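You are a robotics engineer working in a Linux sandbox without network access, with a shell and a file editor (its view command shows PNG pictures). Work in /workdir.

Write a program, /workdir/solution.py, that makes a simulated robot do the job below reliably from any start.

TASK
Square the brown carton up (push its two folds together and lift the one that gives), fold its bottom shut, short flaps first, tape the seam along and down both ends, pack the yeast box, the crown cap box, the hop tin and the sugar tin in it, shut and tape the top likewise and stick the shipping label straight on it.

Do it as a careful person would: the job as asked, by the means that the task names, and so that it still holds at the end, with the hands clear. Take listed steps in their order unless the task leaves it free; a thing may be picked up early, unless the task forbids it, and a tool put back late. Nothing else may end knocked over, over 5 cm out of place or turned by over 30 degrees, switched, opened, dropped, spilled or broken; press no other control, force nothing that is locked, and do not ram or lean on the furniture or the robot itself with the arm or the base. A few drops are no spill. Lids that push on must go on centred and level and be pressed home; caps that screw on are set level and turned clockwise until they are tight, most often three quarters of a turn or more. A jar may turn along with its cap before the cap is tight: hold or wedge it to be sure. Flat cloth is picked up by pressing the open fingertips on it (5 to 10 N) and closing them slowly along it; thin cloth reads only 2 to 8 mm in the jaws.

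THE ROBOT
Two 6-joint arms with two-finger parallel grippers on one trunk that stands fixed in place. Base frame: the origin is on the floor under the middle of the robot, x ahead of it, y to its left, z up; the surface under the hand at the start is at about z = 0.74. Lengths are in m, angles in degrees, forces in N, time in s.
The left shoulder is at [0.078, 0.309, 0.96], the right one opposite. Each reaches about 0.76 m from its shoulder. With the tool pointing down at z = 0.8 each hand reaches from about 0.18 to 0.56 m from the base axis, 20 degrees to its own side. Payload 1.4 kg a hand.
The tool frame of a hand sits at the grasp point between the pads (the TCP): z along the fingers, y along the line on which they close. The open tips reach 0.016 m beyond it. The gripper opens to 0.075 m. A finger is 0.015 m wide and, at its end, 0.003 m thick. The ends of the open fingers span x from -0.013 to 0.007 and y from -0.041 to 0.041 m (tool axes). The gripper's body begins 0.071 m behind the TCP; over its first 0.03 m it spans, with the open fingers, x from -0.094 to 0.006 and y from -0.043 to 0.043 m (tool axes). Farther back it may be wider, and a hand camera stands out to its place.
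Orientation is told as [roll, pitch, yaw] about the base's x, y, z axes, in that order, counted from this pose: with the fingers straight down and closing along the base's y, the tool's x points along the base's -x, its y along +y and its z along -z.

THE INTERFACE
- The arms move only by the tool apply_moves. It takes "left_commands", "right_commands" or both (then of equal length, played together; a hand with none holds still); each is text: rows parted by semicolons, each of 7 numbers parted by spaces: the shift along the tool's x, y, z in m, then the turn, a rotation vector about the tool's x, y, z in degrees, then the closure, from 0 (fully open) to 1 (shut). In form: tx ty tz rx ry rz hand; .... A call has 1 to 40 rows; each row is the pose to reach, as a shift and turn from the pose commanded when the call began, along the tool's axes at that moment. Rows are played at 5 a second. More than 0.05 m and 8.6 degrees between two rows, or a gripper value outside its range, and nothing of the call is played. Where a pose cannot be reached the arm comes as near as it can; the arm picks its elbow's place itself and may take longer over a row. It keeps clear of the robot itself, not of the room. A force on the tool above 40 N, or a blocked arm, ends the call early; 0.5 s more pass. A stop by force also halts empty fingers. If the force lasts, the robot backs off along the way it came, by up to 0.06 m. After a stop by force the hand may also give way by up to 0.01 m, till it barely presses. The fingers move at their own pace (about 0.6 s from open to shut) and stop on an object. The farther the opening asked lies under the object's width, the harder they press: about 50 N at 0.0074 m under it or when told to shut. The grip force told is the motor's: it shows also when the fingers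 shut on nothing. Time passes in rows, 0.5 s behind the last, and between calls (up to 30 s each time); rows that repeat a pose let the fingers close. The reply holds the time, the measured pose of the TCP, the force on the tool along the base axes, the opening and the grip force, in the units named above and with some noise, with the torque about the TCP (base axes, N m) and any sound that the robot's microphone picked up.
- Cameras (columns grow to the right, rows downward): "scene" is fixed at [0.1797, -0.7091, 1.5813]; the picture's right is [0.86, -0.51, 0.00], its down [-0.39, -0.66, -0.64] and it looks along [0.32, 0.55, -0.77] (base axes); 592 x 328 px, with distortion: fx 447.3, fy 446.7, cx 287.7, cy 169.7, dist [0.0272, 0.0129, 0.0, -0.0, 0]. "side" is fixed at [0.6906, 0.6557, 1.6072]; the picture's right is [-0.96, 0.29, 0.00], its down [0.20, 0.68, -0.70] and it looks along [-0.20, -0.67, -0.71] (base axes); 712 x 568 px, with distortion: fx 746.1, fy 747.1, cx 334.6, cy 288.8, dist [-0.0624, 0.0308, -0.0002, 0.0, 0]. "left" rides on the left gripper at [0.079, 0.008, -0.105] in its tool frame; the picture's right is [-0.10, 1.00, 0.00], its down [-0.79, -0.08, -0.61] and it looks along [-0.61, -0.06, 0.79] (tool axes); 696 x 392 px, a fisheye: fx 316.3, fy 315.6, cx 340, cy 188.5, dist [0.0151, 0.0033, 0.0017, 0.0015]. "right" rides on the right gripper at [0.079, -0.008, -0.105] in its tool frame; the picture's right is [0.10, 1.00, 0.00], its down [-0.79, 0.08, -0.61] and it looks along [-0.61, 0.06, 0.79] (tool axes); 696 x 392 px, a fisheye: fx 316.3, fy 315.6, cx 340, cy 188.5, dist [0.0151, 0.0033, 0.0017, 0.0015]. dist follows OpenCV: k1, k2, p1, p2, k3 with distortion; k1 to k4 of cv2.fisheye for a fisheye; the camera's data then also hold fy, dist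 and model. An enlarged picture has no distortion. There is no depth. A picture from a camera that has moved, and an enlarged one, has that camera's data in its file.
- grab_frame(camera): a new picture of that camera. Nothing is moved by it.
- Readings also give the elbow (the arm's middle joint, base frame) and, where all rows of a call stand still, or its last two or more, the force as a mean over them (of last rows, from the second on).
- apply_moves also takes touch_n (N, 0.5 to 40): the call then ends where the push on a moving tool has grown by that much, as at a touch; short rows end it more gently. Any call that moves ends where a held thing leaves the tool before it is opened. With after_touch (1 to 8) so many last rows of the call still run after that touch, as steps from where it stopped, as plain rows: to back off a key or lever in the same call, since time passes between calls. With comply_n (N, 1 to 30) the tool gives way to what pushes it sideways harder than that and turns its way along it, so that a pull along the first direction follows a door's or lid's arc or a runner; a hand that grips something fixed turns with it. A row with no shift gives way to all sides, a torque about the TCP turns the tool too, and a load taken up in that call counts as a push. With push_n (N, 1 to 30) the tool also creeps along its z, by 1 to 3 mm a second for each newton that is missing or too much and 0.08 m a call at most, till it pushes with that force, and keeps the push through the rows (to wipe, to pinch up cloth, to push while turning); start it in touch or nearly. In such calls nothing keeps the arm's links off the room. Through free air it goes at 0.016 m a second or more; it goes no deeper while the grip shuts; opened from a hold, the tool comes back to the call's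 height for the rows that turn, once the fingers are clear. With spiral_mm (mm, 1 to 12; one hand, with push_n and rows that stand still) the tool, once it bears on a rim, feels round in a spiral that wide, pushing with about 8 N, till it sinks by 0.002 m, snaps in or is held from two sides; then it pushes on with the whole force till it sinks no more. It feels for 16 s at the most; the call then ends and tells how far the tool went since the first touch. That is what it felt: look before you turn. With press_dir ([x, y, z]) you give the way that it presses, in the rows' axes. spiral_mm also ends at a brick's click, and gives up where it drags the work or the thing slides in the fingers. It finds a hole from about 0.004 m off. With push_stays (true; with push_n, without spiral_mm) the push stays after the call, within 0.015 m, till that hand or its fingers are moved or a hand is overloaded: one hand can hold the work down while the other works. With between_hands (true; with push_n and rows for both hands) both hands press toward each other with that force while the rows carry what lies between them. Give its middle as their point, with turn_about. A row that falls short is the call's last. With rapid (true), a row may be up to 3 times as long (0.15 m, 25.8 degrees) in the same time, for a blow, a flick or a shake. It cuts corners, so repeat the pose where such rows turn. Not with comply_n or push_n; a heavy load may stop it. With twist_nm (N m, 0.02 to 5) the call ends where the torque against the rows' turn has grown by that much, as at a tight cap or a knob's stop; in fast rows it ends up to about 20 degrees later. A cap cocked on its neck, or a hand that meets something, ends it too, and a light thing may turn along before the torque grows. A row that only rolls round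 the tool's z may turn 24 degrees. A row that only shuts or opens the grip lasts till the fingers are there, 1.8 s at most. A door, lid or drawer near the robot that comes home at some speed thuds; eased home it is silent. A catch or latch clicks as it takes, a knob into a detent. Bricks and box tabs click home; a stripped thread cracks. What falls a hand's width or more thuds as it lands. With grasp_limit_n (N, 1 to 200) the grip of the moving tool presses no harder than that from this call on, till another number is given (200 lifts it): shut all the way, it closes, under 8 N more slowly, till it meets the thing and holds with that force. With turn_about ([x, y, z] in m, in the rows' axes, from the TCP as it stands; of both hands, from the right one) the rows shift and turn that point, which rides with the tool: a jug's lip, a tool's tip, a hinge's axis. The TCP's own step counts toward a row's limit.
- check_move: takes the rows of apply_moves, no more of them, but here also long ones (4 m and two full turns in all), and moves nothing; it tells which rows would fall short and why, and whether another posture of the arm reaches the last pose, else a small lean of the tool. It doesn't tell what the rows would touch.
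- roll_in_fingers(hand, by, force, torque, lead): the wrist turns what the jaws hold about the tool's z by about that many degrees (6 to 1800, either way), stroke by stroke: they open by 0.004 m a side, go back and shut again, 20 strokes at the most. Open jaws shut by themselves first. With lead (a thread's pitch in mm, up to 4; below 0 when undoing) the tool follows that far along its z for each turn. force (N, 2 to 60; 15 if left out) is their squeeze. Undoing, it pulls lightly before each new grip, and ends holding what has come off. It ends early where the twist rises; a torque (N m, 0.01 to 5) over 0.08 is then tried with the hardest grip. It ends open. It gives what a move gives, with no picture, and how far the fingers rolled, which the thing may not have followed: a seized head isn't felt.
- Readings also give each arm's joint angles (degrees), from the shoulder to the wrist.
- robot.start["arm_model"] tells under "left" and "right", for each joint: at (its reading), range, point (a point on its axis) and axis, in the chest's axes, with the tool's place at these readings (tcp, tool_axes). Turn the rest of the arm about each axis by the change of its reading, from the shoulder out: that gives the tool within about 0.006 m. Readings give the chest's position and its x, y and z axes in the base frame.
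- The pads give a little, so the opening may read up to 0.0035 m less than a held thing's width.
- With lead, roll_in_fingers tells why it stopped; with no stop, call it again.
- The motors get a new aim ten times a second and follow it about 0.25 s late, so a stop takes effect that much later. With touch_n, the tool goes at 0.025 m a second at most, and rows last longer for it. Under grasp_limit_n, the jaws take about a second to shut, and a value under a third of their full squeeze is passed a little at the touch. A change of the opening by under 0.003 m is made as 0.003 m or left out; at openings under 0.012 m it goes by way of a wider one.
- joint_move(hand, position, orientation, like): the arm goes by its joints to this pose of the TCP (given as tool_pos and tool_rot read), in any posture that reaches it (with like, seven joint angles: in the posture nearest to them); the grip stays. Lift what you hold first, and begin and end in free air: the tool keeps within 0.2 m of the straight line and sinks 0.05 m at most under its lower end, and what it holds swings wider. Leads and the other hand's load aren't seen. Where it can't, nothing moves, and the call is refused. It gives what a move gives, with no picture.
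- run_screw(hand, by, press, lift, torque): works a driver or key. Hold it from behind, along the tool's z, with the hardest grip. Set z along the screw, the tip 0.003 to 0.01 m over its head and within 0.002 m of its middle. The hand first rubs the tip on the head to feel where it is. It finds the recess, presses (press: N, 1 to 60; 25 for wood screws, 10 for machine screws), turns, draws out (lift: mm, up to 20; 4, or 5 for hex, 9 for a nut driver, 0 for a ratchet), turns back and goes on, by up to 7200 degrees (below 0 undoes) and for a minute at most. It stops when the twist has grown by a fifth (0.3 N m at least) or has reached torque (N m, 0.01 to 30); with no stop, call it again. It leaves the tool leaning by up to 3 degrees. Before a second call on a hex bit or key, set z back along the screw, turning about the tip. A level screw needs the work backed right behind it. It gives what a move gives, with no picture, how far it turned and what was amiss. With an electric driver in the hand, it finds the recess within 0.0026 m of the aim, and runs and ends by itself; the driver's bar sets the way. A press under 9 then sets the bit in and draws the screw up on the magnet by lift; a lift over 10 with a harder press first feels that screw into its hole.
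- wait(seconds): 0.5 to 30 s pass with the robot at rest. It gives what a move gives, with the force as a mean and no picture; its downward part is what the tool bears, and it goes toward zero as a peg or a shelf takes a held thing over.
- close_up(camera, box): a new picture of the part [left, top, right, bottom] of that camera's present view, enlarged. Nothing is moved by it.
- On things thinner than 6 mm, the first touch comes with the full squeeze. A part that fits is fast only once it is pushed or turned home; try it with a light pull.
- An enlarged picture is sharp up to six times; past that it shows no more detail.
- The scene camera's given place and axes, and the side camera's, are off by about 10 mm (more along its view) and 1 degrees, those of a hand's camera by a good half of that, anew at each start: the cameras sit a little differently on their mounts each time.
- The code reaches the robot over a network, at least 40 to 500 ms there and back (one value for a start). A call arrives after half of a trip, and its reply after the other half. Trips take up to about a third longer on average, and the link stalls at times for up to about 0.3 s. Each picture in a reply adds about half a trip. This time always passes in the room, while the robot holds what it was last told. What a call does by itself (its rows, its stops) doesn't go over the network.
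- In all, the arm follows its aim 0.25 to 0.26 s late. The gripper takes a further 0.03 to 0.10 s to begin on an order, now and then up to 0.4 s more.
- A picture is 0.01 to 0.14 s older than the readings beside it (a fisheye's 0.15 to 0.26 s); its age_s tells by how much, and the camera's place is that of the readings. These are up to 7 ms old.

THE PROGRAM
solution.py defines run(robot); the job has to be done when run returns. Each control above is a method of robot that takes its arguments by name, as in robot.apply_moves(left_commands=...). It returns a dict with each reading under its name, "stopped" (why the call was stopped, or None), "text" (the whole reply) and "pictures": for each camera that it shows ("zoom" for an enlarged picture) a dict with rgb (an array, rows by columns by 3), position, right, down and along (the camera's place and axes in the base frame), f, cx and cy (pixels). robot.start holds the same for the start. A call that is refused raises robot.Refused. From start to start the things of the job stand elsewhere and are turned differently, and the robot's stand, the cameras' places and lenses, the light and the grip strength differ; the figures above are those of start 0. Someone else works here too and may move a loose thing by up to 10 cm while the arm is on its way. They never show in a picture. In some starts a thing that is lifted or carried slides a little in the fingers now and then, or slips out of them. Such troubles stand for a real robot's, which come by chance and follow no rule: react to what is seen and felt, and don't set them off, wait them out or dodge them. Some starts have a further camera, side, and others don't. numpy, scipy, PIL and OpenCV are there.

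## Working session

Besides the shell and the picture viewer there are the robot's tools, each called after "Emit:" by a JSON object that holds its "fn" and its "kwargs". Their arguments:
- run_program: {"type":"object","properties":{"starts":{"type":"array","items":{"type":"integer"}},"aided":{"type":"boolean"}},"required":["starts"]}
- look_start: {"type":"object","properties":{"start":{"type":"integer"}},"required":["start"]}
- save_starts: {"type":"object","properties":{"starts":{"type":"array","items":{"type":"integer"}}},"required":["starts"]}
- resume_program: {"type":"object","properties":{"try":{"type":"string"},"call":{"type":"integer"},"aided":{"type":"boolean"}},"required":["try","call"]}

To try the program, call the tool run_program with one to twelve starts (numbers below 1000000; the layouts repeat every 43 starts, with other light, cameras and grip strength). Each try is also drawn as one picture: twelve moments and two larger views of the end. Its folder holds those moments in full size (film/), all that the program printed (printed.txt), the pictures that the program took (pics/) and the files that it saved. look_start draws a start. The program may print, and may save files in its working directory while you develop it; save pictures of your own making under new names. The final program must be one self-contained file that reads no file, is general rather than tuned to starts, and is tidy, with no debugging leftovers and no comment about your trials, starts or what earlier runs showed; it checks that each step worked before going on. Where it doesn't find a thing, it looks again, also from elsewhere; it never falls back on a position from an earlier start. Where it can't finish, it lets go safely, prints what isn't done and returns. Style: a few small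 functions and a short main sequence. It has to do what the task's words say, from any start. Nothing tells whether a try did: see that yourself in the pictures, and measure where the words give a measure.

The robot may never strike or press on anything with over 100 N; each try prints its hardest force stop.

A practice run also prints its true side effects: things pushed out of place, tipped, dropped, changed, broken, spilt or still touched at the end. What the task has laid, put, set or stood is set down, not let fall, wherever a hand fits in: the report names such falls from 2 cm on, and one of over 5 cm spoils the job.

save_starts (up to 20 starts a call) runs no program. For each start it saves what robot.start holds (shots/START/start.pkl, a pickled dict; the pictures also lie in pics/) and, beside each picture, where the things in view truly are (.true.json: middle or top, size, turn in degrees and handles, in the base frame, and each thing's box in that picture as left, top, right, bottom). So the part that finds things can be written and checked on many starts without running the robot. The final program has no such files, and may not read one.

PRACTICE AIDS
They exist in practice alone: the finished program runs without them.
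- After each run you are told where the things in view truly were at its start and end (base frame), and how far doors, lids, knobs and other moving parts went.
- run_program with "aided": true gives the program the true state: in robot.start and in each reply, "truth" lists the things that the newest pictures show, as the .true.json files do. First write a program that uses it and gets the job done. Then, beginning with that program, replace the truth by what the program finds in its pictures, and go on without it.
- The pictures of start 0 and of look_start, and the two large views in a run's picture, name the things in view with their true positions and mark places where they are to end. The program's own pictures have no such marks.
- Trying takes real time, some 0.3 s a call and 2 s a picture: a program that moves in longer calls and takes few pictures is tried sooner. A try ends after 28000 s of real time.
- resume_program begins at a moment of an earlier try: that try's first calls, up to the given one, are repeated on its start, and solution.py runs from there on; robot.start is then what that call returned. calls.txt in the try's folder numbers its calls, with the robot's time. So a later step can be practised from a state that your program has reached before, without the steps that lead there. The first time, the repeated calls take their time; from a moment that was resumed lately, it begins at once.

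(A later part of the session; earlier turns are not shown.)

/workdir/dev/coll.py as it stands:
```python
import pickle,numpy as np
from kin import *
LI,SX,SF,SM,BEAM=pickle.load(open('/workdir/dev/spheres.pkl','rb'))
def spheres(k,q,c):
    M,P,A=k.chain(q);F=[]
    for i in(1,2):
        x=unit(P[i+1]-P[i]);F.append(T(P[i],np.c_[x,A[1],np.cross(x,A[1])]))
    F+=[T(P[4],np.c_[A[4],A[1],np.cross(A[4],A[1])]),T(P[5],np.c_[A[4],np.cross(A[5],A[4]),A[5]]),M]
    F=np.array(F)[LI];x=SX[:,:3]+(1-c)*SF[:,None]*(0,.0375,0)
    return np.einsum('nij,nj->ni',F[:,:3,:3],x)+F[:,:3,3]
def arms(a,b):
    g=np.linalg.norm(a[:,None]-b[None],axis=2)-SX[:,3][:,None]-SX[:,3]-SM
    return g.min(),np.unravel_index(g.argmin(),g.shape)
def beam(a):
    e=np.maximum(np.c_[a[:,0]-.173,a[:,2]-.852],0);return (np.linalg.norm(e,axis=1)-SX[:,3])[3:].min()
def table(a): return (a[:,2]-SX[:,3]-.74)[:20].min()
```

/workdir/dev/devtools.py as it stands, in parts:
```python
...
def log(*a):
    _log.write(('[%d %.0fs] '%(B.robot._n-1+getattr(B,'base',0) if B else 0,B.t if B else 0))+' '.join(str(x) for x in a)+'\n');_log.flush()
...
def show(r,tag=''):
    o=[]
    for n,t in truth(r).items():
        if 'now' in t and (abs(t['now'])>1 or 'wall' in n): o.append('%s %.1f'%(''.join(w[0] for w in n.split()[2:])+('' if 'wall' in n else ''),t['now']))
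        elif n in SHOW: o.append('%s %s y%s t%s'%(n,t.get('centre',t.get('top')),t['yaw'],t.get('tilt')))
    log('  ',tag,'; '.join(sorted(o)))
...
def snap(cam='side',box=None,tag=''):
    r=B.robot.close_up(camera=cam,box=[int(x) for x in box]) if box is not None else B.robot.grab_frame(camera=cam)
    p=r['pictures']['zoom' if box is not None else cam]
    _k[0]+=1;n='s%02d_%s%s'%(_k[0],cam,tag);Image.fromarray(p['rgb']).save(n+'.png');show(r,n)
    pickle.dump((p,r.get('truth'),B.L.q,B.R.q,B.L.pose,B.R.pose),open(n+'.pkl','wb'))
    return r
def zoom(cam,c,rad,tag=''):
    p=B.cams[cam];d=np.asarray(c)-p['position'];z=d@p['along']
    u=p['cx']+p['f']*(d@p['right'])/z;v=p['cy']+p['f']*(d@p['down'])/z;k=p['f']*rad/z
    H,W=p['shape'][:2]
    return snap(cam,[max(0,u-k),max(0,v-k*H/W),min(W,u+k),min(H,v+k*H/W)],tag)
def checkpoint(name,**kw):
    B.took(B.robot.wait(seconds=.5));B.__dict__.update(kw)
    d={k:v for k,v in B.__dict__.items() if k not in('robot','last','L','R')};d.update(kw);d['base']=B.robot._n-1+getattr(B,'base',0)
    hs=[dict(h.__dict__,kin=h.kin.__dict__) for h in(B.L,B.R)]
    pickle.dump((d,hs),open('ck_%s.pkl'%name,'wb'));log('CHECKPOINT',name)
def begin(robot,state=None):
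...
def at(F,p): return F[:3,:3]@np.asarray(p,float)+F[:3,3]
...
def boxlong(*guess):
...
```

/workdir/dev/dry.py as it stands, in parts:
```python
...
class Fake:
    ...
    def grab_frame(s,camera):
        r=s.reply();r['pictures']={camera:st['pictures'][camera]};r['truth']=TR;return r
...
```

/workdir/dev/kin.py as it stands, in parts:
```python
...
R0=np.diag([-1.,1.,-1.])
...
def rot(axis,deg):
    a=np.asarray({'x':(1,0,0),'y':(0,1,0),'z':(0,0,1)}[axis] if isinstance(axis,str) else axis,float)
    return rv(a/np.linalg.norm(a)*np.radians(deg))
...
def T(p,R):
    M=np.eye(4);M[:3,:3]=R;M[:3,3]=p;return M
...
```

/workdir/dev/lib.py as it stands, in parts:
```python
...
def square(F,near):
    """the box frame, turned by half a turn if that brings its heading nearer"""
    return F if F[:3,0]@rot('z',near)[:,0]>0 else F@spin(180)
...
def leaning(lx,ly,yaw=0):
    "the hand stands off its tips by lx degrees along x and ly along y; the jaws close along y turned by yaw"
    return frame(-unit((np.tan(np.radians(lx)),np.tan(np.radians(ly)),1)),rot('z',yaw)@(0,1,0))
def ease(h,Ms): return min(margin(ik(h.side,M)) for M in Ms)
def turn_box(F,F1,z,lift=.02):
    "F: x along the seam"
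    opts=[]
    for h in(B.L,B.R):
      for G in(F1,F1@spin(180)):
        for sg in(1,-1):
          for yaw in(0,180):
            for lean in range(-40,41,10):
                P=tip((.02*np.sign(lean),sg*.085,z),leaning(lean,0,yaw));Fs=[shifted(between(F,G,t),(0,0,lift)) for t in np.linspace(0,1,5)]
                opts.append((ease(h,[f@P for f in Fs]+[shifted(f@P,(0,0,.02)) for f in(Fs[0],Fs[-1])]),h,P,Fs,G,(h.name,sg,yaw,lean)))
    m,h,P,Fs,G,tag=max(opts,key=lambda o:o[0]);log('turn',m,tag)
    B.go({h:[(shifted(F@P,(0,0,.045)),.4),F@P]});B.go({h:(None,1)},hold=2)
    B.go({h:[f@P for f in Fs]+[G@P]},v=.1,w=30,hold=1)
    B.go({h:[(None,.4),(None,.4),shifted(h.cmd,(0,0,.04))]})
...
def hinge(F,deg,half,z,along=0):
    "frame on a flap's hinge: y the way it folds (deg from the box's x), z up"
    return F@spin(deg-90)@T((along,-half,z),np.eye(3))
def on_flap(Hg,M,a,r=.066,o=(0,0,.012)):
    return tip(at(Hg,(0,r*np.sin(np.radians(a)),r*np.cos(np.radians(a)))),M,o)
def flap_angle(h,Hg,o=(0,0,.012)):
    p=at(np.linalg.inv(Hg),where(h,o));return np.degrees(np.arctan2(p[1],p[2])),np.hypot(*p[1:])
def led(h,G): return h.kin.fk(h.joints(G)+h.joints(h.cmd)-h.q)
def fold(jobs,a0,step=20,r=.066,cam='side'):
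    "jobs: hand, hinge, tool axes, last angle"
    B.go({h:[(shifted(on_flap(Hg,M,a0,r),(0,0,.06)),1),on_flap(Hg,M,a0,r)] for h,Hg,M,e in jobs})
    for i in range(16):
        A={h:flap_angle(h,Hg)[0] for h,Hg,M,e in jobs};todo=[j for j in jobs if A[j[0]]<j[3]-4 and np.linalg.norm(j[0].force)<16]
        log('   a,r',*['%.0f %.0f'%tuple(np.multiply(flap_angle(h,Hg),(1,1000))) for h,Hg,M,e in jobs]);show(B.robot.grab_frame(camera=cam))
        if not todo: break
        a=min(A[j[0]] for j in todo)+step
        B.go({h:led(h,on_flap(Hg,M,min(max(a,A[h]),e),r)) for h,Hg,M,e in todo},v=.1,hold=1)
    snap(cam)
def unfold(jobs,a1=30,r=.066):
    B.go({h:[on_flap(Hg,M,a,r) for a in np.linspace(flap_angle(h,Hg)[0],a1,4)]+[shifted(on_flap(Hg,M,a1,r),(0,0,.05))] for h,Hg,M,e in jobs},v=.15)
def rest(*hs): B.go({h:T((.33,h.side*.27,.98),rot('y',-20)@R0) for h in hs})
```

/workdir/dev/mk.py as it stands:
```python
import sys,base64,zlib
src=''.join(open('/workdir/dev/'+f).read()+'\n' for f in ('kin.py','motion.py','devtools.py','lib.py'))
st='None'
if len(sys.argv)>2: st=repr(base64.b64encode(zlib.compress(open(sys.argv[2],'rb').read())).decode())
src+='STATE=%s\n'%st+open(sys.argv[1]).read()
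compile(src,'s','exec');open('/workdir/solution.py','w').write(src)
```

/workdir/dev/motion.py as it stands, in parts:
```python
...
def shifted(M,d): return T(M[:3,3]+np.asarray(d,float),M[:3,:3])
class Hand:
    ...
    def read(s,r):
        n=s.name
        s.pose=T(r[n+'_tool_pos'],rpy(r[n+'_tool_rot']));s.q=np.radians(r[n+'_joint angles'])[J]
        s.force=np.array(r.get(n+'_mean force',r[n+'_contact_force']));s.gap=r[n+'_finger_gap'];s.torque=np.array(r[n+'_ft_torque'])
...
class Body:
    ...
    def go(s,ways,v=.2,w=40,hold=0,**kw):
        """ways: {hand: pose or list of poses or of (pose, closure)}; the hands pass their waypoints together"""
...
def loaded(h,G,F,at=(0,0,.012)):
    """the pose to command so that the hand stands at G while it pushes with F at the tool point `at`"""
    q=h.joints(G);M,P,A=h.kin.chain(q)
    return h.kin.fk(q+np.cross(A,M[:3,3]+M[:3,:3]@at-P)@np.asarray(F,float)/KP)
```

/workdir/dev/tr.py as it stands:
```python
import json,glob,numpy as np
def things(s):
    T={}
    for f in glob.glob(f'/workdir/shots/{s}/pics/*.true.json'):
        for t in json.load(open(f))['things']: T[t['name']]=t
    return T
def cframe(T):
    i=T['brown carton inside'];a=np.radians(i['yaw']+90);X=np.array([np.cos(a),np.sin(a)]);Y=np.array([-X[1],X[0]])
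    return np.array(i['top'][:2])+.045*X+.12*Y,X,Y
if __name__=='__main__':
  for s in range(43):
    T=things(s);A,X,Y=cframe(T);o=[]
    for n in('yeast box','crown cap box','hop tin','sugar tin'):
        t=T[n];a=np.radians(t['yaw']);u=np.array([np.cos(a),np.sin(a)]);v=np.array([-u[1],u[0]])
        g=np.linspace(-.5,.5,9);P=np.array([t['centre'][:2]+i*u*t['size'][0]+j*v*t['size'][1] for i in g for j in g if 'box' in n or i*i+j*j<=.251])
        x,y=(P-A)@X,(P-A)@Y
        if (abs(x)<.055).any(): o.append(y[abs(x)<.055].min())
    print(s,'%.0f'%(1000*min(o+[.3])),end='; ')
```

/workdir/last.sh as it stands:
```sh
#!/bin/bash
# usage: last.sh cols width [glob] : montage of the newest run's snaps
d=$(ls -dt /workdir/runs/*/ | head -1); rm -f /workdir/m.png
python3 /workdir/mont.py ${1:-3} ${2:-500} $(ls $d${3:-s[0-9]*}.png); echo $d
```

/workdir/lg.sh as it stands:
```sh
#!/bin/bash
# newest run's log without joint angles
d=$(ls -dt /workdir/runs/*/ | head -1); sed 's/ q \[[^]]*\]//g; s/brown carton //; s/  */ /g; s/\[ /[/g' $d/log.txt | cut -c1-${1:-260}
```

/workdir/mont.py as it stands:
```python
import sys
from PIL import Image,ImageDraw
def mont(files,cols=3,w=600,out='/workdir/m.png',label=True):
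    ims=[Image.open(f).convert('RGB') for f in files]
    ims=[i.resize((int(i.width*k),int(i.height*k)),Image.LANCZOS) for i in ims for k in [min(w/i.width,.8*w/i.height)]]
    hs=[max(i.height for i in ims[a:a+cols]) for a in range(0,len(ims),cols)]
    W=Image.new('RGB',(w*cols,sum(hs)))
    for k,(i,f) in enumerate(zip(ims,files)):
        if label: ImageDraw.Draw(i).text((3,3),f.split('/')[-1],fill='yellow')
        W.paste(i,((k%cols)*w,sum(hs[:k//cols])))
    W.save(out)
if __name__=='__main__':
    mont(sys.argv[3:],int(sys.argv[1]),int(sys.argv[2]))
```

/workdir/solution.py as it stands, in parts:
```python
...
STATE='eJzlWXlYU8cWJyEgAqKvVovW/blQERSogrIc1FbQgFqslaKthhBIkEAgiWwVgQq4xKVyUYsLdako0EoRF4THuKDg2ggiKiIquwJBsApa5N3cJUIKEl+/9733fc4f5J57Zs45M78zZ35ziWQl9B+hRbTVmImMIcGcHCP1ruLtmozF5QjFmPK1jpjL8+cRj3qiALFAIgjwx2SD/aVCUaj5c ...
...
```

```bash
cd /workdir/dev; sed -i 's/def turn_box(F,F1,z,lift=.02):/def turn_box(F,F1,z,lift=.02,half=.085):/; s/P=tip((.02\*np.sign(lean),sg\*.085,z)/P=tip((.02*np.sign(lean),sg*half,z)/' lib.py
cat > e27.py <<'E'
def run(robot):
    B=begin(robot,STATE);L,R=B.L,B.R;SHOW[:]=[];H=.1055
    F=square(boxlong(.391,.004,84),90)
    B.go({R:T((.3,-.35,1.0),rot('y',-20)@R0)})
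    turn_box(F,T((.43,.03,.74),rot('z',165)),.168,.002,.098);rest(L,R)
    F=square(boxlong(.43,.03,165),165);snap('side')
    checkpoint('a')
    jobs=[(L,hinge(F,90,.087,H-.002,-.03),F[:3,:3]@leaning(25,-25,180),88),(R,hinge(F,-90,.087,H-.002,0),F[:3,:3]@leaning(15,35,180),88)]
    fold(jobs,-32);zoom('side',at(F,(0,0,.1)),.2);unfold(jobs,20);rest(L,R);snap('side');boxlong(.43,.03,165)
    checkpoint('b')
E
python3 mk.py e27.py ../runs/050_start12/ck_c.pkl && python3 dry.py 12 2>&1 | tail -20
```

```text
dry ok: 29 calls, 30 s
```

Emit:
{"fn": "resume_program", "kwargs": {"try": "050_start12", "call": 360, "aided": true}}

```text
start 12: the program ran to its end; ended at 742 s after 31 calls; force stops 0; side effects: none; picture: runs/051_start12/film.png
truly, at the start (base frame, m): brown carton middle [0.48, 0.075, 0.742], turned -90.0 degrees; yeast box middle [0.378, 0.305, 0.755], turned -171.0 degrees; brown carton inside top [0.435, 0.075, 0.828], turned -90.0 degrees; crown cap box middle [0.385, 0.469, 0.76], turned -155.0 degrees; hop tin middle [0.682, 0.282, 0.76], turned -85.0 degrees; sugar tin middle [0.568, 0.294, 0.759], turned 86.0 degrees; shipping label middle [0.665, -0.28, 0.815], turned -90.0 degrees; brown carton back bottom flap middle [0.386, -0.095, 0.752], turned to 0.0 degrees (shut 90.0, open 0.0); brown carton right bottom flap middle [0.39, -0.13, 0.745], turned to -0.0 degrees (shut 90.0, open 0.0); brown carton front bottom flap middle [0.386, 0.075, 0.742], turned to 0.0 degrees (shut 90.0, open 0.0); brown carton left bottom flap middle [0.39, 0.11, 0.749], turned to 0.0 degrees (shut 90.0, open 0.0); brown carton back wall middle [0.48, -0.095, 0.752], turned to 178.0 degrees (shut 90.0, open 0.0); brown carton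 left wall middle [0.48, 0.11, 0.749], turned to 2.0 degrees (shut 90.0, open 0.0); brown carton right wall middle [0.48, -0.13, 0.745], turned to 2.0 degrees (shut 90.0, open 0.0); brown carton back top flap middle [0.574, -0.095, 0.752], turned to 0.0 degrees (shut 90.0, open 0.0); brown carton left top flap middle [0.57, 0.11, 0.749], turned to 0.0 degrees (shut 90.0, open 0.0)
truly, at the end (base frame, m): brown carton middle [0.455, 0.104, 0.792], turned -20.0 degrees; yeast box middle [0.365, 0.005, 0.762], turned 162.0 degrees; crown cap box middle [0.392, 0.066, 0.767], turned 157.0 degrees; hop tin middle [0.431, -0.019, 0.765], turned -90.0 degrees; sugar tin middle [0.455, 0.044, 0.765], turned 69.0 degrees; shipping label middle [0.665, -0.28, 0.815], turned -90.0 degrees; red tape gun middle [0.291, -0.371, 0.769], turned 62.0 degrees; brown carton front top flap middle [0.456, 0.108, 0.886], turned to -5.9 degrees (shut 90.0, open 0.0); brown carton back top flap middle [0.402, -0.06, 0.886], turned to 2.0 degrees (shut 90.0, open 0.0); brown carton left top flap middle [0.353, 0.05, 0.851], turned to 74.4 degrees (shut 90.0, open 0.0); brown carton left wall middle [0.313, 0.062, 0.792], turned to 87.8 degrees (shut 90.0, open 0.0); brown carton back wall middle [0.402, -0.062, 0.792], turned to 92.2 degrees (shut 90.0, open 0.0); brown carton left bottom flap middle [0.355, 0.049, 0.745], turned to 89.7 degrees (shut 90.0, open 0.0); brown carton front bottom flap middle [0.44, 0.063, 0.742], turned to 90.0 degrees (shut 90.0, open 0.0); brown carton right top flap middle [0.502, -0.007, 0.838], turned to 91.8 degrees (shut 90.0, open 0.0); brown carton back bottom flap middle [0.416, -0.021, 0.742], turned to 90.0 degrees (shut 90.0, open 0.0)
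truly, parts that move: brown carton back bottom flap turns from 90 (shut) to 0 (open) degrees: 0 at the start, 0 to 90.1 on the way, 90 at the end; brown carton right bottom flap turns from 90 (shut) to 0 (open) degrees: -0 at the start, -0 to 89.8 on the way, 89.7 at the end; brown carton front bottom flap turns from 90 (shut) to 0 (open) degrees: 0 at the start, 0 to 90.1 on the way, 90 at the end; brown carton left bottom flap turns from 90 (shut) to 0 (open) degrees: 0 at the start, 0 to 89.8 on the way, 89.7 at the end; brown carton back wall turns from 90 (shut) to 0 (open) degrees: 178 at the start, 92.2 to 178 on the way, 92.2 at the end; brown carton left wall turns from 90 (shut) to 0 (open) degrees: 2 at the start, 2 to 87.8 on the way, 87.8 at the end; brown carton right wall turns from 90 (shut) to 0 (open) degrees: 2 at the start, 2 to 87.8 on the way, 87.8 at the end; brown carton back top flap turns from 90 (shut) to 0 (open) degrees: 0 at the start, -31.4 to 17.4 on the way, 2 at the end
```

```bash
cd /workdir; ./lg.sh 240 | sed -E 's/[lrfb]bf [0-9.]+; //g; s/[lrb]w [0-9.]+;? ?//g' | tail -50; ./last.sh 3 450
```

```text
[360 701s] RESUMED [0. -0.1 0.1] 0.0 [-0.1 -0.2 -0.2] 0.0
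[361 701s] box [0.391 0.004 0.74 ] 84.0
[362 703s] play 3 r [0.3 -0.351 0.997] err [0. -1. -4.] 0.4deg F [4.4 0.4 2.7] gap 0.0
[362 703s] turn 44.66275468617885 ('left', 1, 180, 40)
[363 707s] play 15 l [0.297 0.046 0.921] err [0. 1. 0.] 0.3deg F [0.2 0.4 1.1] gap 0.0447
[364 711s] play 3 l [0.298 0.044 0.919] err [2. 0. -1.] 0.9deg F [-0.2 0.3 -0. ] gap 0.003
[365 715s] play 19 l [0.375 -0.052 0.921] err [-1. 5. 0.] 1.7deg F [-0.1 3. -0.8] gap 0.003
[366 717s] play 3 l [0.376 -0.054 0.957] err [0. 2. -3.] 0.8deg F [0.3 1.1 -3. ] gap 0.045
[367 719s] play 9 l [0.331 0.269 0.979] err [1. -1. -2.] 0.3deg F [-3.5 -1.5 -3.4] gap 0.045 r [0.328 -0.27 0.98 ] err [-3. -1. -1.] 0.5deg F [-1. -0.9 -1.6] gap 0.0
[368 719s] box [0.406 0.029 0.74 ] 162.0
[369 719s] s01_side btf -8.9; ftf -15.6; ltf 74.6; rtf 92.1
[370 721s] CHECKPOINT a
[371 724s] play 7 l [0.47 0.146 0.911] err [0. 3. 1.] 0.3deg F [-3.3 -0.3 0.6] gap 0.0045 r [0.367 -0.094 0.912] err [1. -2. 3.] 0.6deg F [-0.3 0.2 1. ] gap 0.0
[371 724s] a,r -34 69 -31 69
[372 724s] btf -8.9; ftf -15.6; ltf 74.6; rtf 92.1; 
[373 725s] play 3 l [0.462 0.125 0.912] err [-1. 4. -5.] 1.0deg F [-3.5 1.4 -1.8] gap 0.0 r [0.369 -0.073 0.915] err [-1. -1. 0.] 0.5deg F [-1.2 -0.9 -0.5] gap 0.0
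[373 725s] a,r -15 61 -14 64
[374 725s] btf -8.9; ftf -10.5; ltf 74.6; rtf 92.1; 
[375 727s] play 3 l [0.46 0.114 0.914] err [2. 15. -10.] 3.2deg F [3.9 1.7 0.2] gap 0.0 r [0.373 -0.062 0.914] err [-5. -9. -5.] 1.8deg F [-2.6 -3.1 0.8] gap 0.0
[375 727s] a,r -5 61 -4 61
[376 727s] btf -3.3; ftf -3.7; ltf 74.6; rtf 92.1; 
[377 729s] play 3 l [0.461 0.103 0.916] err [11. 25. -12.] 5.3deg F [4.3 4.9 -4.7] gap 0.0 r [0.377 -0.05 0.912] err [-8. -17. -10.] 4.1deg F [-2.3 -6. 1.9] gap 0.0
[377 729s] a,r 4 62 8 59
[378 729s] btf 14.0; ltf 74.6; rtf 92.1; 
[379 730s] play 3 l [0.461 0.102 0.914] err [23. 43. -12.] 8.8deg F [5.5 9.9 1. ] gap 0.0 r [0.378 -0.046 0.911] err [-13. -30. -12.] 6.8deg F [-6.2 -10.7 4.8] gap 0.0
[379 730s] a,r 5 61 12 59
[380 730s] btf 17.0; ltf 74.6; rtf 92.1; 
[381 732s] play 3 l [0.461 0.101 0.914] err [35. 59. -12.] 13.0deg F [3.4 13.9 1.1] gap 0.0 r [0.378 -0.045 0.911] err [-18. -42. -15.] 9.9deg F [-5.6 -13.4 10.1] gap 0.0
[381 732s] a,r 6 61 13 59
[382 732s] btf 17.3; ltf 74.8; rtf 92.1; 
[383 734s] play 3 l [0.46 0.099 0.914] err [48. 74. -12.] 17.1deg F [3.9 17.3 3.2] gap 0.0
[383 734s] a,r 8 61 13 59
[384 734s] btf 17.4; ftf 1.1; ltf 74.9; rtf 92.1; 
[385 734s] s02_side btf 17.4; ftf 1.2; ltf 74.9; rtf 92.1; 
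[386 734s] s03_side btf 17.4; ftf 1.2; ltf 75.0; rtf 92.1; 
[387 738s] play 8 l [0.455 0.094 0.955] err [2. 6. -11.] 2.1deg F [-2.4 2. -2.9] gap 0.0 r [0.379 -0.048 0.956] err [-4. -11. -10.] 2.3deg F [-0.6 -0.8 -1.9] gap 0.0
[388 740s] play 6 l [0.331 0.268 0.982] err [0. -3. 1.] 0.5deg F [4.7 1.4 2.1] gap 0.0 r [0.331 -0.269 0.98 ] err [1. 1. -1.] 0.5deg F [-1.6 -0.9 -2. ] gap 0.0
[389 740s] s04_side btf 2.0; ftf -5.9; ltf 74.4; rtf 91.8
[390 740s] box [0.407 0.028 0.74 ] 160.0
[391 742s] CHECKPOINT b
/workdir/runs/051_start12/
```

```bash
cd /workdir; sed 's/ q \[[^]]*\]//g; s/brown carton //; s/  */ /g; s/\[ /[/g' runs/050_start12/log.txt | awk -F'[][ ]' '$2>=322 && $2<=351' | grep play | cut -c1-200; cat dev/e13.py dev/e12.py dev/dry.py
```

```text
[322 666s] play 13 l [0.398 0.193 0.913] err [1. 0. 1.] 0.4deg F [6. 0.5 1.5] gap 0.0 r [0.371 -0.118 0.913] err [1. 0. 1.] 0.4deg F [1.8 -0.3 1.1] gap 0.0
[324 668s] play 3 l [0.393 0.172 0.912] err [0. 3. -3.] 0.3deg F [-0.1 1.9 0.1] gap 0.0 r [0.368 -0.098 0.916] err [-1. -2. 1.] 0.1deg F [-3.2 -2.5 -1. ] gap 0.0
[326 670s] play 3 l [0.392 0.16 0.913] err [-1. 13. -3.] 2.6deg F [-0.7 3.9 0.8] gap 0.0 r [0.371 -0.084 0.912] err [-3. -9. 0.] 1.4deg F [-1.6 -3.3 0.6] gap 0.0
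[328 672s] play 3 l [0.394 0.142 0.911] err [3. 18. 0.] 4.1deg F [0.6 4. 2.2] gap 0.0 r [0.372 -0.08 0.904] err [-4. -23. -4.] 4.9deg F [-1.8 -5.6 2.2] gap 0.0
[330 673s] play 3 l [0.393 0.131 0.902] err [6. 19. -1.] 4.2deg F [1.2 4.3 1.4] gap 0.0 r [0.373 -0.065 0.898] err [-5. -32. -9.] 7.3deg F [-2. -6.9 0.7] gap 0.0
[332 675s] play 3 l [0.388 0.117 0.891] err [6. 18. 0.] 4.3deg F [1.6 4.1 2.3] gap 0.0 r [0.374 -0.043 0.89 ] err [-5. -31. -10.] 6.9deg F [-1.8 -6.9 1.6] gap 0.0
[334 677s] play 3 l [0.387 0.101 0.873] err [5. 12. 3.] 3.1deg F [0.1 3.3 3.2] gap 0.0 r [0.375 -0.031 0.877] err [-5. -28. -3.] 6.3deg F [-1.3 -6.2 4.7] gap 0.0
[336 678s] play 3 l [0.387 0.098 0.855] err [5. 6. 5.] 1.8deg F [-1.8 2. 3.5] gap 0.0 r [0.382 -0.015 0.861] err [0. -12. 5.] 2.1deg F [-2.3 -5.2 1.4] gap 0.0
[338 680s] play 3 l [0.389 0.096 0.838] err [6. -3. 8.] 1.7deg F [-0.7 0.3 3.4] gap 0.0 r [0.386 -0.011 0.845] err [9. 9. 15.] 3.7deg F [1.1 0.6 2.4] gap 0.0
[340 682s] play 3 l [0.387 0.101 0.829] err [5. -9. 9.] 2.6deg F [4. -2.5 2.1] gap 0.0 r [0.375 -0.027 0.827] err [9. 19. 16.] 5.5deg F [-0.5 1.7 3.5] gap 0.0
[342 684s] play 3 r [0.374 -0.039 0.81 ] err [9. 24. 16.] 6.2deg F [-4.2 2. 5.9] gap 0.0
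[344 685s] play 3 r [0.382 -0.048 0.807] err [17. 34. 26.] 9.2deg F [1.4 5.8 6.7] gap 0.0
[346 687s] play 2 r [0.381 -0.049 0.805] err [26. 47. 35.] 12.5deg F [-1. 6.2 10.6] gap 0.0
[348 688s] play 2 r [0.381 -0.05 0.804] err [35. 58. 43.] 15.8deg F [-1.1 8.8 12.5] gap 0.0
[350 690s] play 2 r [0.379 -0.078 0.786] err [41. 42. 32.] 13.3deg F [0.6 6.2 10.1] gap 0.0
def presser(F,sg,a,half,z,r=.062,lean=32):
    c,s=np.cos(np.radians(a)),np.sin(np.radians(a));n=np.array((0,sg*c,s))
    return F@tip(np.array((0,sg*(half-r*s),z+r*c))+.008*n,rot('x',-lean*sg)@rot('z',-90*sg)@R0,(-.003,0,.010)),F[:3,:3]@n
def run(robot):
    B=begin(robot,STATE);L,R=B.L,B.R
    F=boxframe();HS=((L,1),(R,-1))
    def P(h,sg,a,f=0,**k):
        M,n=presser(F,sg,a,.118,.181,**k);return loaded(h,M,-f*n) if f else M
    B.go({h:[shifted(h.cmd,(0,sg*.06,0)),(P(h,sg,10,r=.10),1),P(h,sg,30)] for h,sg in HS})
    for top,t in((120,0),(120,10),(120,30),(140,0),(140,20)):
        B.go({h:[P(h,sg,a,5) for a in (60,75,90,105,(105+top)/2,top)] for h,sg in HS},v=.1,hold=1);snap('side')
        if t: B.took(robot.wait(seconds=t));show(robot.grab_frame(camera='side'))
        B.go({h:[P(h,sg,a) for a in (105,90,75,60,45)] for h,sg in HS},v=.1,hold=1);F=boxframe()
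    checkpoint('a')
def pusher(F,sg,a,half,z,r=.068,lean=22):
    """outer pad on the outside of the flap on side sg of F, folded in by a"""
    c,s=np.cos(np.radians(a)),np.sin(np.radians(a));n=np.array((0,sg*c,s))
    return F@tip(np.array((0,sg*(half-r*s),z+r*c))+.002*n,rot('x',-lean*sg)@R0,(-.003,sg*.019,.016)),F[:3,:3]@n
def run(robot):
    B=begin(robot,STATE);L,R=B.L,B.R
    L0,R0_=L.cmd.copy(),shifted(R.pose,(0,-.003,-.003))
    def d(a): return .085*np.array((np.sin(np.radians(a)),1-np.cos(np.radians(a)),0))
    c=(L0[:3,3]+R0_[:3,3])/2
    def W(a): return T(c+(a*.0001,0,0),rot('z',max(0,a-90)*.2))@T(-c,np.eye(3))
    def to(A,hold=1): B.go({L:[W(a)@shifted(L0,-d(a)) for a in A],R:[W(a)@shifted(R0_,d(a)) for a in A]},v=.12,hold=hold)
    to(np.arange(10,131,10));snap('side');B.took(robot.wait(seconds=20));snap('side');to((120,110,100,90))
    B.go({h:[(None,.5),(None,.5),shifted(h.cmd,(0,0,.02))@T((0,0,-.02),np.eye(3))] for h in(L,R)})
    F=boxframe();B.took(robot.wait(seconds=10));F=boxframe()
    checkpoint('a');HS=((L,1),(R,-1))
    def P(h,sg,a,f=0,**k):
        M,n=pusher(F,sg,a,.116,.181,**k);return loaded(h,M,-f*n) if f else M
    B.go({h:[P(h,sg,-10,r=.102),P(h,sg,-12,r=.07)] for h,sg in HS});snap('side')
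    for A in((0,10),(20,),(30,45),(60,75,90),(105,120,135)):
        B.go({h:[P(h,sg,a,np.clip(a/5,0,5)) for a in A] for h,sg in HS},v=.06,hold=2);t=truth(snap('side'))
        if abs(t['brown carton left wall']['now']-90)>25: return
    B.go({h:[P(h,sg,110),P(h,sg,90),P(h,sg,70),P(h,sg,25,r=.1)] for h,sg in HS});F=boxframe()
    B.took(robot.wait(seconds=20));snap('side')
    checkpoint('b')
"""kinematic dry run of /workdir/solution.py: python3 dry.py START"""
import sys,pickle,os,numpy as np,io
import coll
os.makedirs('/tmp/dry',exist_ok=True);os.chdir('/tmp/dry');open('log.txt','w').close()
ns={};exec(compile(open('/workdir/solution.py').read(),'sol','exec'),ns)
st=pickle.load(open(f'/workdir/shots/{sys.argv[1]}/start.pkl','rb'))
import tr;TR=list(tr.things(sys.argv[1]).values())
if len(sys.argv)>2:
    x,y,a=map(float,sys.argv[2:5]);u=np.array((np.cos(np.radians(a)),np.sin(np.radians(a)),0))
    TR+=[dict(name='brown carton',centre=(x,y,.87)-.085*u,yaw=a-90,tilt=90),dict(name='brown carton inside',top=(x,y,.92),yaw=a-90)]+[dict(name='brown carton %s wall'%n,centre=(x,y,.8)+k*.122*np.array((-u[1],u[0],0)),now=90) for n,k in(('left',1),('right',-1))]+[dict(name='brown carton left top flap',now=50,centre=(0,0,0))]
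class Fake:
    class Refused(Exception): pass
    def __init__(s): s.start=st;s._n=1;s.t=0;s.m=None
    def init(s):
        if s.m is None:
            B=ns['B'];s.m={h.name:[h.kin,h.q.copy(),h.cmd.copy(),0] for h in(B.L,B.R)}
    def reply(s):
        s.init();s._n+=1;r=dict(text='',stopped=None,time_s=s.t,pictures={},truth=[])
        for n,(k,q,c,g) in s.m.items():
            M=k.fk(q);r.update({n+'_tool_pos':M[:3,3],n+'_tool_rot':ns['to_rpy'](M[:3,:3]),n+'_joint angles':np.insert(np.degrees(q),2,0),n+'_contact_force':[0,0,0],n+'_ft_torque':[0,0,0],n+'_finger_gap':max(.003,.075*(1-g)),n+'_grip_force':0})
        return r
    def apply_moves(s,**kw):
        s.init()
        Q={n:[(s.m[n][1],s.m[n][3])] for n in s.m}
        for n in s.m:
            if n+'_commands' not in kw: continue
            k,q,c,g=s.m[n];worst=(0,)
            rows=[np.array(x.split(),float) for x in kw[n+'_commands'].split(';')]
            for i,x in enumerate(rows):
                M=c@ns['T'](x[:3],ns['rv'](np.radians(x[3:6])));q,e=k.ik(M,q);Q[n].append((q,x[6]))
                if e>worst[0]: worst=(e,i+1,len(rows),np.degrees(q).round(),M[:3,3])
            if worst[0]>.002: print('call',s._n,n,'SHORT',*worst)
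            s.m[n]=[k,q,M,x[6]]
        W={}
        for i in range(1,len(rows)+1):
            P={n:coll.spheres(s.m[n][0],*Q[n][min(i,len(Q[n])-1)]) for n in Q}
            g,ij=coll.arms(P['left'],P['right'])
            for k,v in [('arms',(round(g,3),i,tuple(map(int,ij))))]+[(n+' '+f.__name__,(round(f(P[n]),3),i)) for n in P for f in(coll.beam,coll.table) if len(Q[n])>1]: W[k]=min(W.get(k,v),v)
        W={k:tuple(float(x) if isinstance(x,float) else x for x in v) for k,v in W.items() if v[0]<(.02 if k=='arms' else .012)}
        if W: print('call',s._n,'NEAR',W)
        s.t+=len(rows)/5+.7;return s.reply()
    def wait(s,seconds): s.t+=seconds;return s.reply()
    def joint_move(s,hand,position,orientation,like=None):
        s.init();k,q,c,g=s.m[hand];M=ns['T'](position,ns['rpy'](orientation))
        q,e=k.ik(M,q if like is None else np.radians(like)[ns['J']],200)
        if e>.002: print('call',s._n,hand,'JUMP SHORT',e)
        s.m[hand]=[k,q,M,g];s.t+=2;return s.reply()
    def grab_frame(s,camera):
        r=s.reply();r['pictures']={camera:st['pictures'][camera]};r['truth']=TR;return r
    def close_up(s,camera,box):
        r=s.reply();r['pictures']={'zoom':st['pictures'][camera]};return r
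ns['DRY']=True;f=Fake();ns['run'](f);print('dry ok: %d calls, %.0f s'%(f._n-1,f.t))
```

```bash
cd /workdir/dev; python3 - <<'E'
s=open('lib.py').read()
a=s.index('def fold(jobs');b=s.index('def unfold')
s=s[:a]+'''def fold(jobs,a0,force,r=.066,cam='side',step=22):
    "jobs: hand, hinge, tool axes as a function of the angle, last angle"
    B.go({h:[(shifted(on_flap(Hg,M(a0),a0,r),(0,0,.06)),1),on_flap(Hg,M(a0),a0,r)] for h,Hg,M,e in jobs});was=-99;more=0
    def push(h,Hg,M,a,f): return loaded(h,on_flap(Hg,M(a),a,r),f*Hg[:3,:3]@(0,np.cos(np.radians(a)),-np.sin(np.radians(a))))
    while more<5:
        A={h:flap_angle(h,Hg)[0] for h,Hg,M,e in jobs};todo=[j for j in jobs if A[j[0]]<j[3]-6]
        log('   a,r',*['%.0f %.0f'%tuple(np.multiply(flap_angle(h,Hg),(1,1000))) for h,Hg,M,e in jobs],'more',more);show(B.robot.grab_frame(camera=cam))
        if not todo: break
        a=np.mean([A[j[0]] for j in todo]);more+=1.5*(a-was<5);was=a;a+=step
        B.go({h:push(h,Hg,M,min(a,e),force*np.clip((a-a0-15)/35,.2,1)+more) for h,Hg,M,e in todo},v=.12,hold=1)
    snap(cam)
def unfold(jobs,a1=30,r=.066):
    B.go({h:[on_flap(Hg,M(a),a,r) for a in np.linspace(flap_angle(h,Hg)[0],a1,4)]+[shifted(on_flap(Hg,M(a1),a1,r),(0,0,.05))] for h,Hg,M,e in jobs},v=.15)
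def rest(*hs): B.go({h:T((.33,h.side*.27,.98),rot('y',-20)@R0) for h in hs})
'''
open('lib.py','w').write(s)
E
cat > e28.py <<'E'
def run(robot):
    B=begin(robot,STATE);L,R=B.L,B.R;SHOW[:]=[];H=.1055
    F=square(boxlong(.383,.036,85),90)
    jl=(L,hinge(F,180,.122,.0995,-.03),lambda a:F[:3,:3]@leaning(32,0,180),104)
    jr=(R,hinge(F,0,.122,.0995),lambda a:F[:3,:3]@leaning(-np.interp(a,(100,150),(32,22)),0,0),152)
    fold([jl,jr],-16,4.5);unfold([jr],45);F2=square(boxlong(.383,.036,85),90)
    jn=(R,hinge(F2,-90,.087,H-.002,.01),lambda a:F2[:3,:3]@leaning(-25,20,0),70)
    log([ease(R,[on_flap(jn[1],F2[:3,:3]@leaning(-25,20,y),a) for a in(-30,0,70)]) for y in(0,180)])
    fold([jn],-30,6);unfold([jn],10);rest(R);unfold([jl],60);rest(L);snap('side')
    checkpoint('a')
    F=square(boxlong(.383,.036,85),90)
    turn_box(F,T((.44,.03,.74),rot('z',167)),.168,.002,.098,(-1,));rest(L,R)
    F=square(boxlong(.43,.03,165),165);snap('side')
    checkpoint('b')
    jobs=[(L,hinge(F,90,.087,H-.002,.05),lambda a:F[:3,:3]@leaning(30,-25,180),90),(R,hinge(F,-90,.087,H-.002,0),lambda a:F[:3,:3]@leaning(15,38,180),90)]
    fold(jobs,-30,7);zoom('side',at(F,(0,0,.1)),.2);unfold(jobs,20);rest(L,R);snap('side');boxlong(.43,.03,165)
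    checkpoint('c')
E
sed -i 's/def turn_box(F,F1,z,lift=.02,half=.085):/def turn_box(F,F1,z,lift=.02,half=.085,sides=(1,-1)):/; s/        for sg in(1,-1):/        for sg in sides:/; s/      for G in(F1,F1@spin(180)):/      for G in(F1,F1@spin(180))[:len(sides)]:/' lib.py
python3 mk.py e28.py ../runs/050_start12/ck_b.pkl && python3 dry.py 12 2>&1 | tail -20; grep -v play /tmp/dry/log.txt | grep -E 'turn|\] \[' 
```

```text
dry ok: 53 calls, 55 s
[335 13s] [np.float64(58.377431949926546), np.float64(-38.64095928864373)]
[350 29s] turn 22.848142106440378 ('left', -1, 180, 40)
```

Emit:
{"fn": "resume_program", "kwargs": {"try": "050_start12", "call": 320, "aided": true}}

```text
start 12: the program ran to its end; ended at 742 s after 70 calls; force stops 0; side effects: none; picture: runs/052_start12/film.png
truly, at the start (base frame, m): brown carton middle [0.48, 0.075, 0.742], turned -90.0 degrees; yeast box middle [0.378, 0.305, 0.755], turned -171.0 degrees; brown carton inside top [0.435, 0.075, 0.828], turned -90.0 degrees; crown cap box middle [0.385, 0.469, 0.76], turned -155.0 degrees; hop tin middle [0.682, 0.282, 0.76], turned -85.0 degrees; sugar tin middle [0.568, 0.294, 0.759], turned 86.0 degrees; shipping label middle [0.665, -0.28, 0.815], turned -90.0 degrees; brown carton back bottom flap middle [0.386, -0.095, 0.752], turned to 0.0 degrees (shut 90.0, open 0.0); brown carton right bottom flap middle [0.39, -0.13, 0.745], turned to -0.0 degrees (shut 90.0, open 0.0); brown carton front bottom flap middle [0.386, 0.075, 0.742], turned to 0.0 degrees (shut 90.0, open 0.0); brown carton left bottom flap middle [0.39, 0.11, 0.749], turned to 0.0 degrees (shut 90.0, open 0.0); brown carton back wall middle [0.48, -0.095, 0.752], turned to 178.0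 degrees (shut 90.0, open 0.0); brown carton left wall middle [0.48, 0.11, 0.749], turned to 2.0 degrees (shut 90.0, open 0.0); brown carton right wall middle [0.48, -0.13, 0.745], turned to 2.0 degrees (shut 90.0, open 0.0); brown carton back top flap middle [0.574, -0.095, 0.752], turned to 0.0 degrees (shut 90.0, open 0.0); brown carton left top flap middle [0.57, 0.11, 0.749], turned to 0.0 degrees (shut 90.0, open 0.0)
truly, at the end (base frame, m): brown carton middle [0.441, 0.127, 0.792], turned -9.0 degrees; yeast box middle [0.373, 0.013, 0.762], turned 172.0 degrees; crown cap box middle [0.388, 0.077, 0.767], turned 168.0 degrees; hop tin middle [0.443, 0.0, 0.766], turned -80.0 degrees; sugar tin middle [0.454, 0.066, 0.765], turned 79.0 degrees; shipping label middle [0.665, -0.28, 0.815], turned -90.0 degrees; brown carton front top flap middle [0.441, 0.131, 0.886], turned to -5.9 degrees (shut 90.0, open 0.0); red tape gun middle [0.291, -0.371, 0.769], turned 62.0 degrees; brown carton left top flap middle [0.35, 0.054, 0.856], turned to 66.8 degrees (shut 90.0, open 0.0); brown carton back top flap middle [0.421, -0.044, 0.886], turned to 2.1 degrees (shut 90.0, open 0.0); brown carton left wall middle [0.31, 0.059, 0.792], turned to 87.8 degrees (shut 90.0, open 0.0); brown carton back wall middle [0.421, -0.046, 0.792], turned to 92.2 degrees (shut 90.0, open 0.0); brown carton left bottom flap middle [0.353, 0.054, 0.745], turned to 89.7 degrees (shut 90.0, open 0.0); brown carton front bottom flap middle [0.434, 0.084, 0.742], turned to 90.0 degrees (shut 90.0, open 0.0); brown carton right top flap middle [0.508, 0.027, 0.841], turned to 87.9 degrees (shut 90.0, open 0.0); brown carton back bottom flap middle [0.427, -0.003, 0.742], turned to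 90.0 degrees (shut 90.0, open 0.0)
truly, parts that move: brown carton back bottom flap turns from 90 (shut) to 0 (open) degrees: 0 at the start, 0 to 90.1 on the way, 90 at the end; brown carton right bottom flap turns from 90 (shut) to 0 (open) degrees: -0 at the start, -0 to 89.8 on the way, 89.7 at the end; brown carton front bottom flap turns from 90 (shut) to 0 (open) degrees: 0 at the start, 0 to 90.1 on the way, 90 at the end; brown carton left bottom flap turns from 90 (shut) to 0 (open) degrees: 0 at the start, 0 to 89.8 on the way, 89.7 at the end; brown carton back wall turns from 90 (shut) to 0 (open) degrees: 178 at the start, 92.2 to 178 on the way, 92.2 at the end; brown carton left wall turns from 90 (shut) to 0 (open) degrees: 2 at the start, 2 to 87.8 on the way, 87.8 at the end; brown carton right wall turns from 90 (shut) to 0 (open) degrees: 2 at the start, 2 to 87.8 on the way, 87.8 at the end; brown carton back top flap turns from 90 (shut) to 0 (open) degrees: 0 at the start, -31.4 to 11.4 on the way, 2.1 at the end
```

```bash
cd /workdir; ./lg.sh 240 | sed -E 's/[lrfb]bf [0-9.]+; //g; s/[lrb]w [0-9.]+;? ?//g' | grep -v play | tr '\n' ' ' | sed -E 's/\[[0-9]+ [0-9]+s\]/|/g'; ./last.sh 3 450
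```

```text
| RESUMED [0. 0.1 0.2] 0.0621 [-0.2 -0.2 0.1] 0.0 | box [0.383 0.036 0.74 ] 85.0 | a,r -17 69 -16 68 more 0 | btf -13.3; ftf -15.7; rtf 1.1;  | a,r 0 66 3 65 more 0.0 | btf -13.3; ftf -15.7; ltf 8.7; rtf 7.9;  | a,r 18 65 14 61 more 0.0 | btf -13.3; ftf -15.7; ltf 24.8; rtf 18.6;  | a,r 35 63 31 57 more 0.0 | btf -13.3; ftf -15.7; ltf 40.9; rtf 36.0;  | a,r 53 61 51 55 more 0.0 | btf -13.3; ftf -15.7; ltf 57.3; rtf 57.4;  | a,r 71 60 72 53 more 0.0 | btf -13.3; ftf -15.7; ltf 76.9; rtf 84.1;  | a,r 95 58 95 61 more 0.0 | btf -13.3; ftf -15.7; ltf 102.2; rtf 110.0;  | a,r 106 62 121 64 more 0.0 | btf -13.3; ftf -15.7; ltf 112.4; rtf 134.1;  | a,r 106 62 148 66 more 0.0 | btf -13.3; ftf -15.7; ltf 112.5; rtf 159.5;  | s01_side btf -13.3; ftf -15.7; ltf 112.5; rtf 159.5;  | box [0.383 0.036 0.74 ] 85.0 | [np.float64(58.370376239308456), np.float64(-38.67886360961771)] | a,r -29 68 more 0 | btf -13.3; ftf -15.7; ltf 112.7; rtf 88.2;  | a,r -7 65 more 0.0 | btf -7.0; ftf -15.7; ltf 111.9; rtf 88.2;  | a,r 26 71 more 0.0 | btf -6.7; ftf -15.7; ltf 109.9; rtf 88.2;  | a,r 56 65 more 0.0 | btf -5.0; ftf -15.7; ltf 110.1; rtf 88.2;  | a,r 74 60 more 0.0 | btf 2.0; ftf -15.7; ltf 110.2; rtf 88.2;  | s02_side btf 2.0; ftf -15.7; ltf 110.2; rtf 88.2;  | s03_side btf -5.0; ftf -15.7; ltf 67.1; rtf 88.2;  | CHECKPOINT a | box [0.45 0.054 0.74 ] 105.0 | turn 32.968944197437764 ('left', -1, 180, 40) | box [0.413 0.038 0.74 ] 163.0 | s04_side btf -5.1; ftf -7.9; ltf 67.0; rtf 88.2 | CHECKPOINT b | a,r -30 70 -29 68 more 0 | btf -5.1; ftf -7.9; ltf 67.0; rtf 88.2;  | a,r -8 63 -5 70 more 0.0 | btf -3.4; ftf -6.3; ltf 67.0; rtf 88.2;  | a,r 4 61 8 68 more 0.0 | btf 11.2; ltf 67.0; rtf 88.2;  | a,r 5 55 11 62 more 0.0 | btf 11.3; ltf 67.1; rtf 88.2;  | a,r 5 54 11 59 more 1.5 |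 btf 11.3; ltf 67.1; rtf 88.2;  | a,r 6 54 11 57 more 3.0 | btf 11.3; ltf 67.2; rtf 88.2;  | a,r 6 54 12 55 more 4.5 | btf 11.3; ltf 67.2; rtf 88.2;  | s05_side btf 11.4; ltf 67.3; rtf 88.2;  | s06_side btf 11.4; ltf 67.3; rtf 88.2;  | s07_side btf 2.1; ftf -5.9; ltf 66.8; rtf 87.9 | box [0.409 0.043 0.74 ] 171.0 | CHECKPOINT c /workdir/runs/052_start12/
```

```bash
cd /workdir; sed 's/ q \[[^]]*\]//g; s/brown carton //; s/  */ /g; s/\[ /[/g' runs/035_start12/log.txt | grep -v play | sed -E 's/[lrb]w [0-9.]+;? ?//g; s/brown carton[^;]*;//' | cut -c1-120;  ./lg.sh 200 | awk -F'[][ ]' '$2>=338 && $2<=353' | grep play
```

```text
[73 170s] RESUMED [0. 0. -0.1] 0.0375 [-0.2 -0.1 0. ] 0.0378
[74 170s] s01_side bbf -1.3; [0.295, 0.014, 0.876] y-93.0 t90; fbf -1.2; lbf 68.0; rbf 43.2; rtf -1.3; 
[74 170s] box [0.382 0.006 0.74 ]
[77 177s] s02_side bbf -1.3; [0.295, 0.017, 0.876] y-93.0 t90; fbf -1.5; lbf 127.2; rbf 138.0; rtf -1.3; 
[79 180s] s03_side bbf -1.3; [0.294, 0.017, 0.876] y-93.0 t90; fbf -1.4; lbf 72.1; rbf 74.2; rtf -1.3; 
[79 180s] box [0.381 0.009 0.74 ]
[81 183s] s04_side bbf -1.3; [0.294, 0.017, 0.876] y-93.0 t90; fbf -1.4; lbf 129.3; rbf 136.1; rtf -1.3; 
[83 194s] bbf -1.3; [0.294, 0.017, 0.876] y-93.0 t90; fbf -1.4; lbf 129.8; rbf 137.8; rtf -1.3; 
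[85 197s] s05_side bbf -1.3; [0.294, 0.017, 0.876] y-93.0 t90; fbf -1.4; lbf 78.5; rbf 91.7; rtf -1.3; 
[85 197s] box [0.381 0.009 0.74 ]
[87 199s] s06_side bbf -1.3; [0.294, 0.017, 0.876] y-93.0 t90; fbf -1.4; lbf 130.2; rbf 138.4; rtf -1.3; 
[89 231s] bbf -1.2; [0.294, 0.017, 0.876] y-93.0 t90; fbf -1.4; lbf 131.1; rbf 139.2; rtf -1.2; 
[91 233s] s07_side bbf -1.2; [0.294, 0.017, 0.876] y-93.0 t90; fbf -1.4; lbf 79.5; rbf 84.7; rtf -1.2; 
[91 233s] box [0.381 0.009 0.74 ]
[93 236s] s08_side [0.293, 0.016, 0.877] y-93.0 t90; btf 4.9; fbf -1.4; lbf 148.9; rbf 151.9; rtf -1.2; 
[95 239s] s09_side bbf -1.2; [0.294, 0.014, 0.876] y-95.0 t90; fbf -1.3; lbf 96.6; rbf 97.5; rtf -1.2; 
[95 239s] box [0.381 0.004 0.74 ]
[97 242s] s10_side [0.295, 0.014, 0.876] y-95.0 t90; btf 5.2; fbf -1.3; lbf 149.6; rbf 151.7; rtf -1.2; 
[99 264s] [0.295, 0.014, 0.876] y-95.0 t90; btf 5.2; fbf -1.3; lbf 149.5; rbf 151.6; rtf -1.2; 
[101 267s] s11_side bbf -1.2; [0.294, 0.013, 0.876] y-95.0 t90; fbf -1.3; lbf 102.0; rbf 102.8; rtf -1.2; 
[101 267s] box [0.381 0.002 0.74 ]
[102 268s] CHECKPOINT a
[338 680s] play 3 r [0.372 -0.055 0.794] err [9. 19. 9.] 5.2deg F [-0.2 3.1 2.5] gap 0.0
[341 683s] play 9 r [0.375 -0.046 0.943] err [-1. -1. -4.] 0.5deg F [-3.5 -1.7 -3.1] gap 0.0
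[343 685s] play 6 r [0.259 0.033 0.913] err [0. 0. 2.] 0.3deg F [-0.4 0.2 0.9] gap 0.0
[345 687s] play 3 r [0.283 0.027 0.919] err [-7. -4. -4.] 1.7deg F [-3.5 -4. -2.7] gap 0.0
[347 689s] play 3 r [0.321 0.02 0.918] err [-8. -4. -4.] 1.6deg F [-0.3 1.3 0.8] gap 0.0
[349 690s] play 3 r [0.343 0.012 0.89 ] err [-6. -2. 1.] 0.5deg F [-2. -1.7 1.2] gap 0.0
[351 692s] play 3 r [0.347 0.015 0.87 ] err [-1. 5. 12.] 1.9deg F [-4. -3.1 3.5] gap 0.0
```

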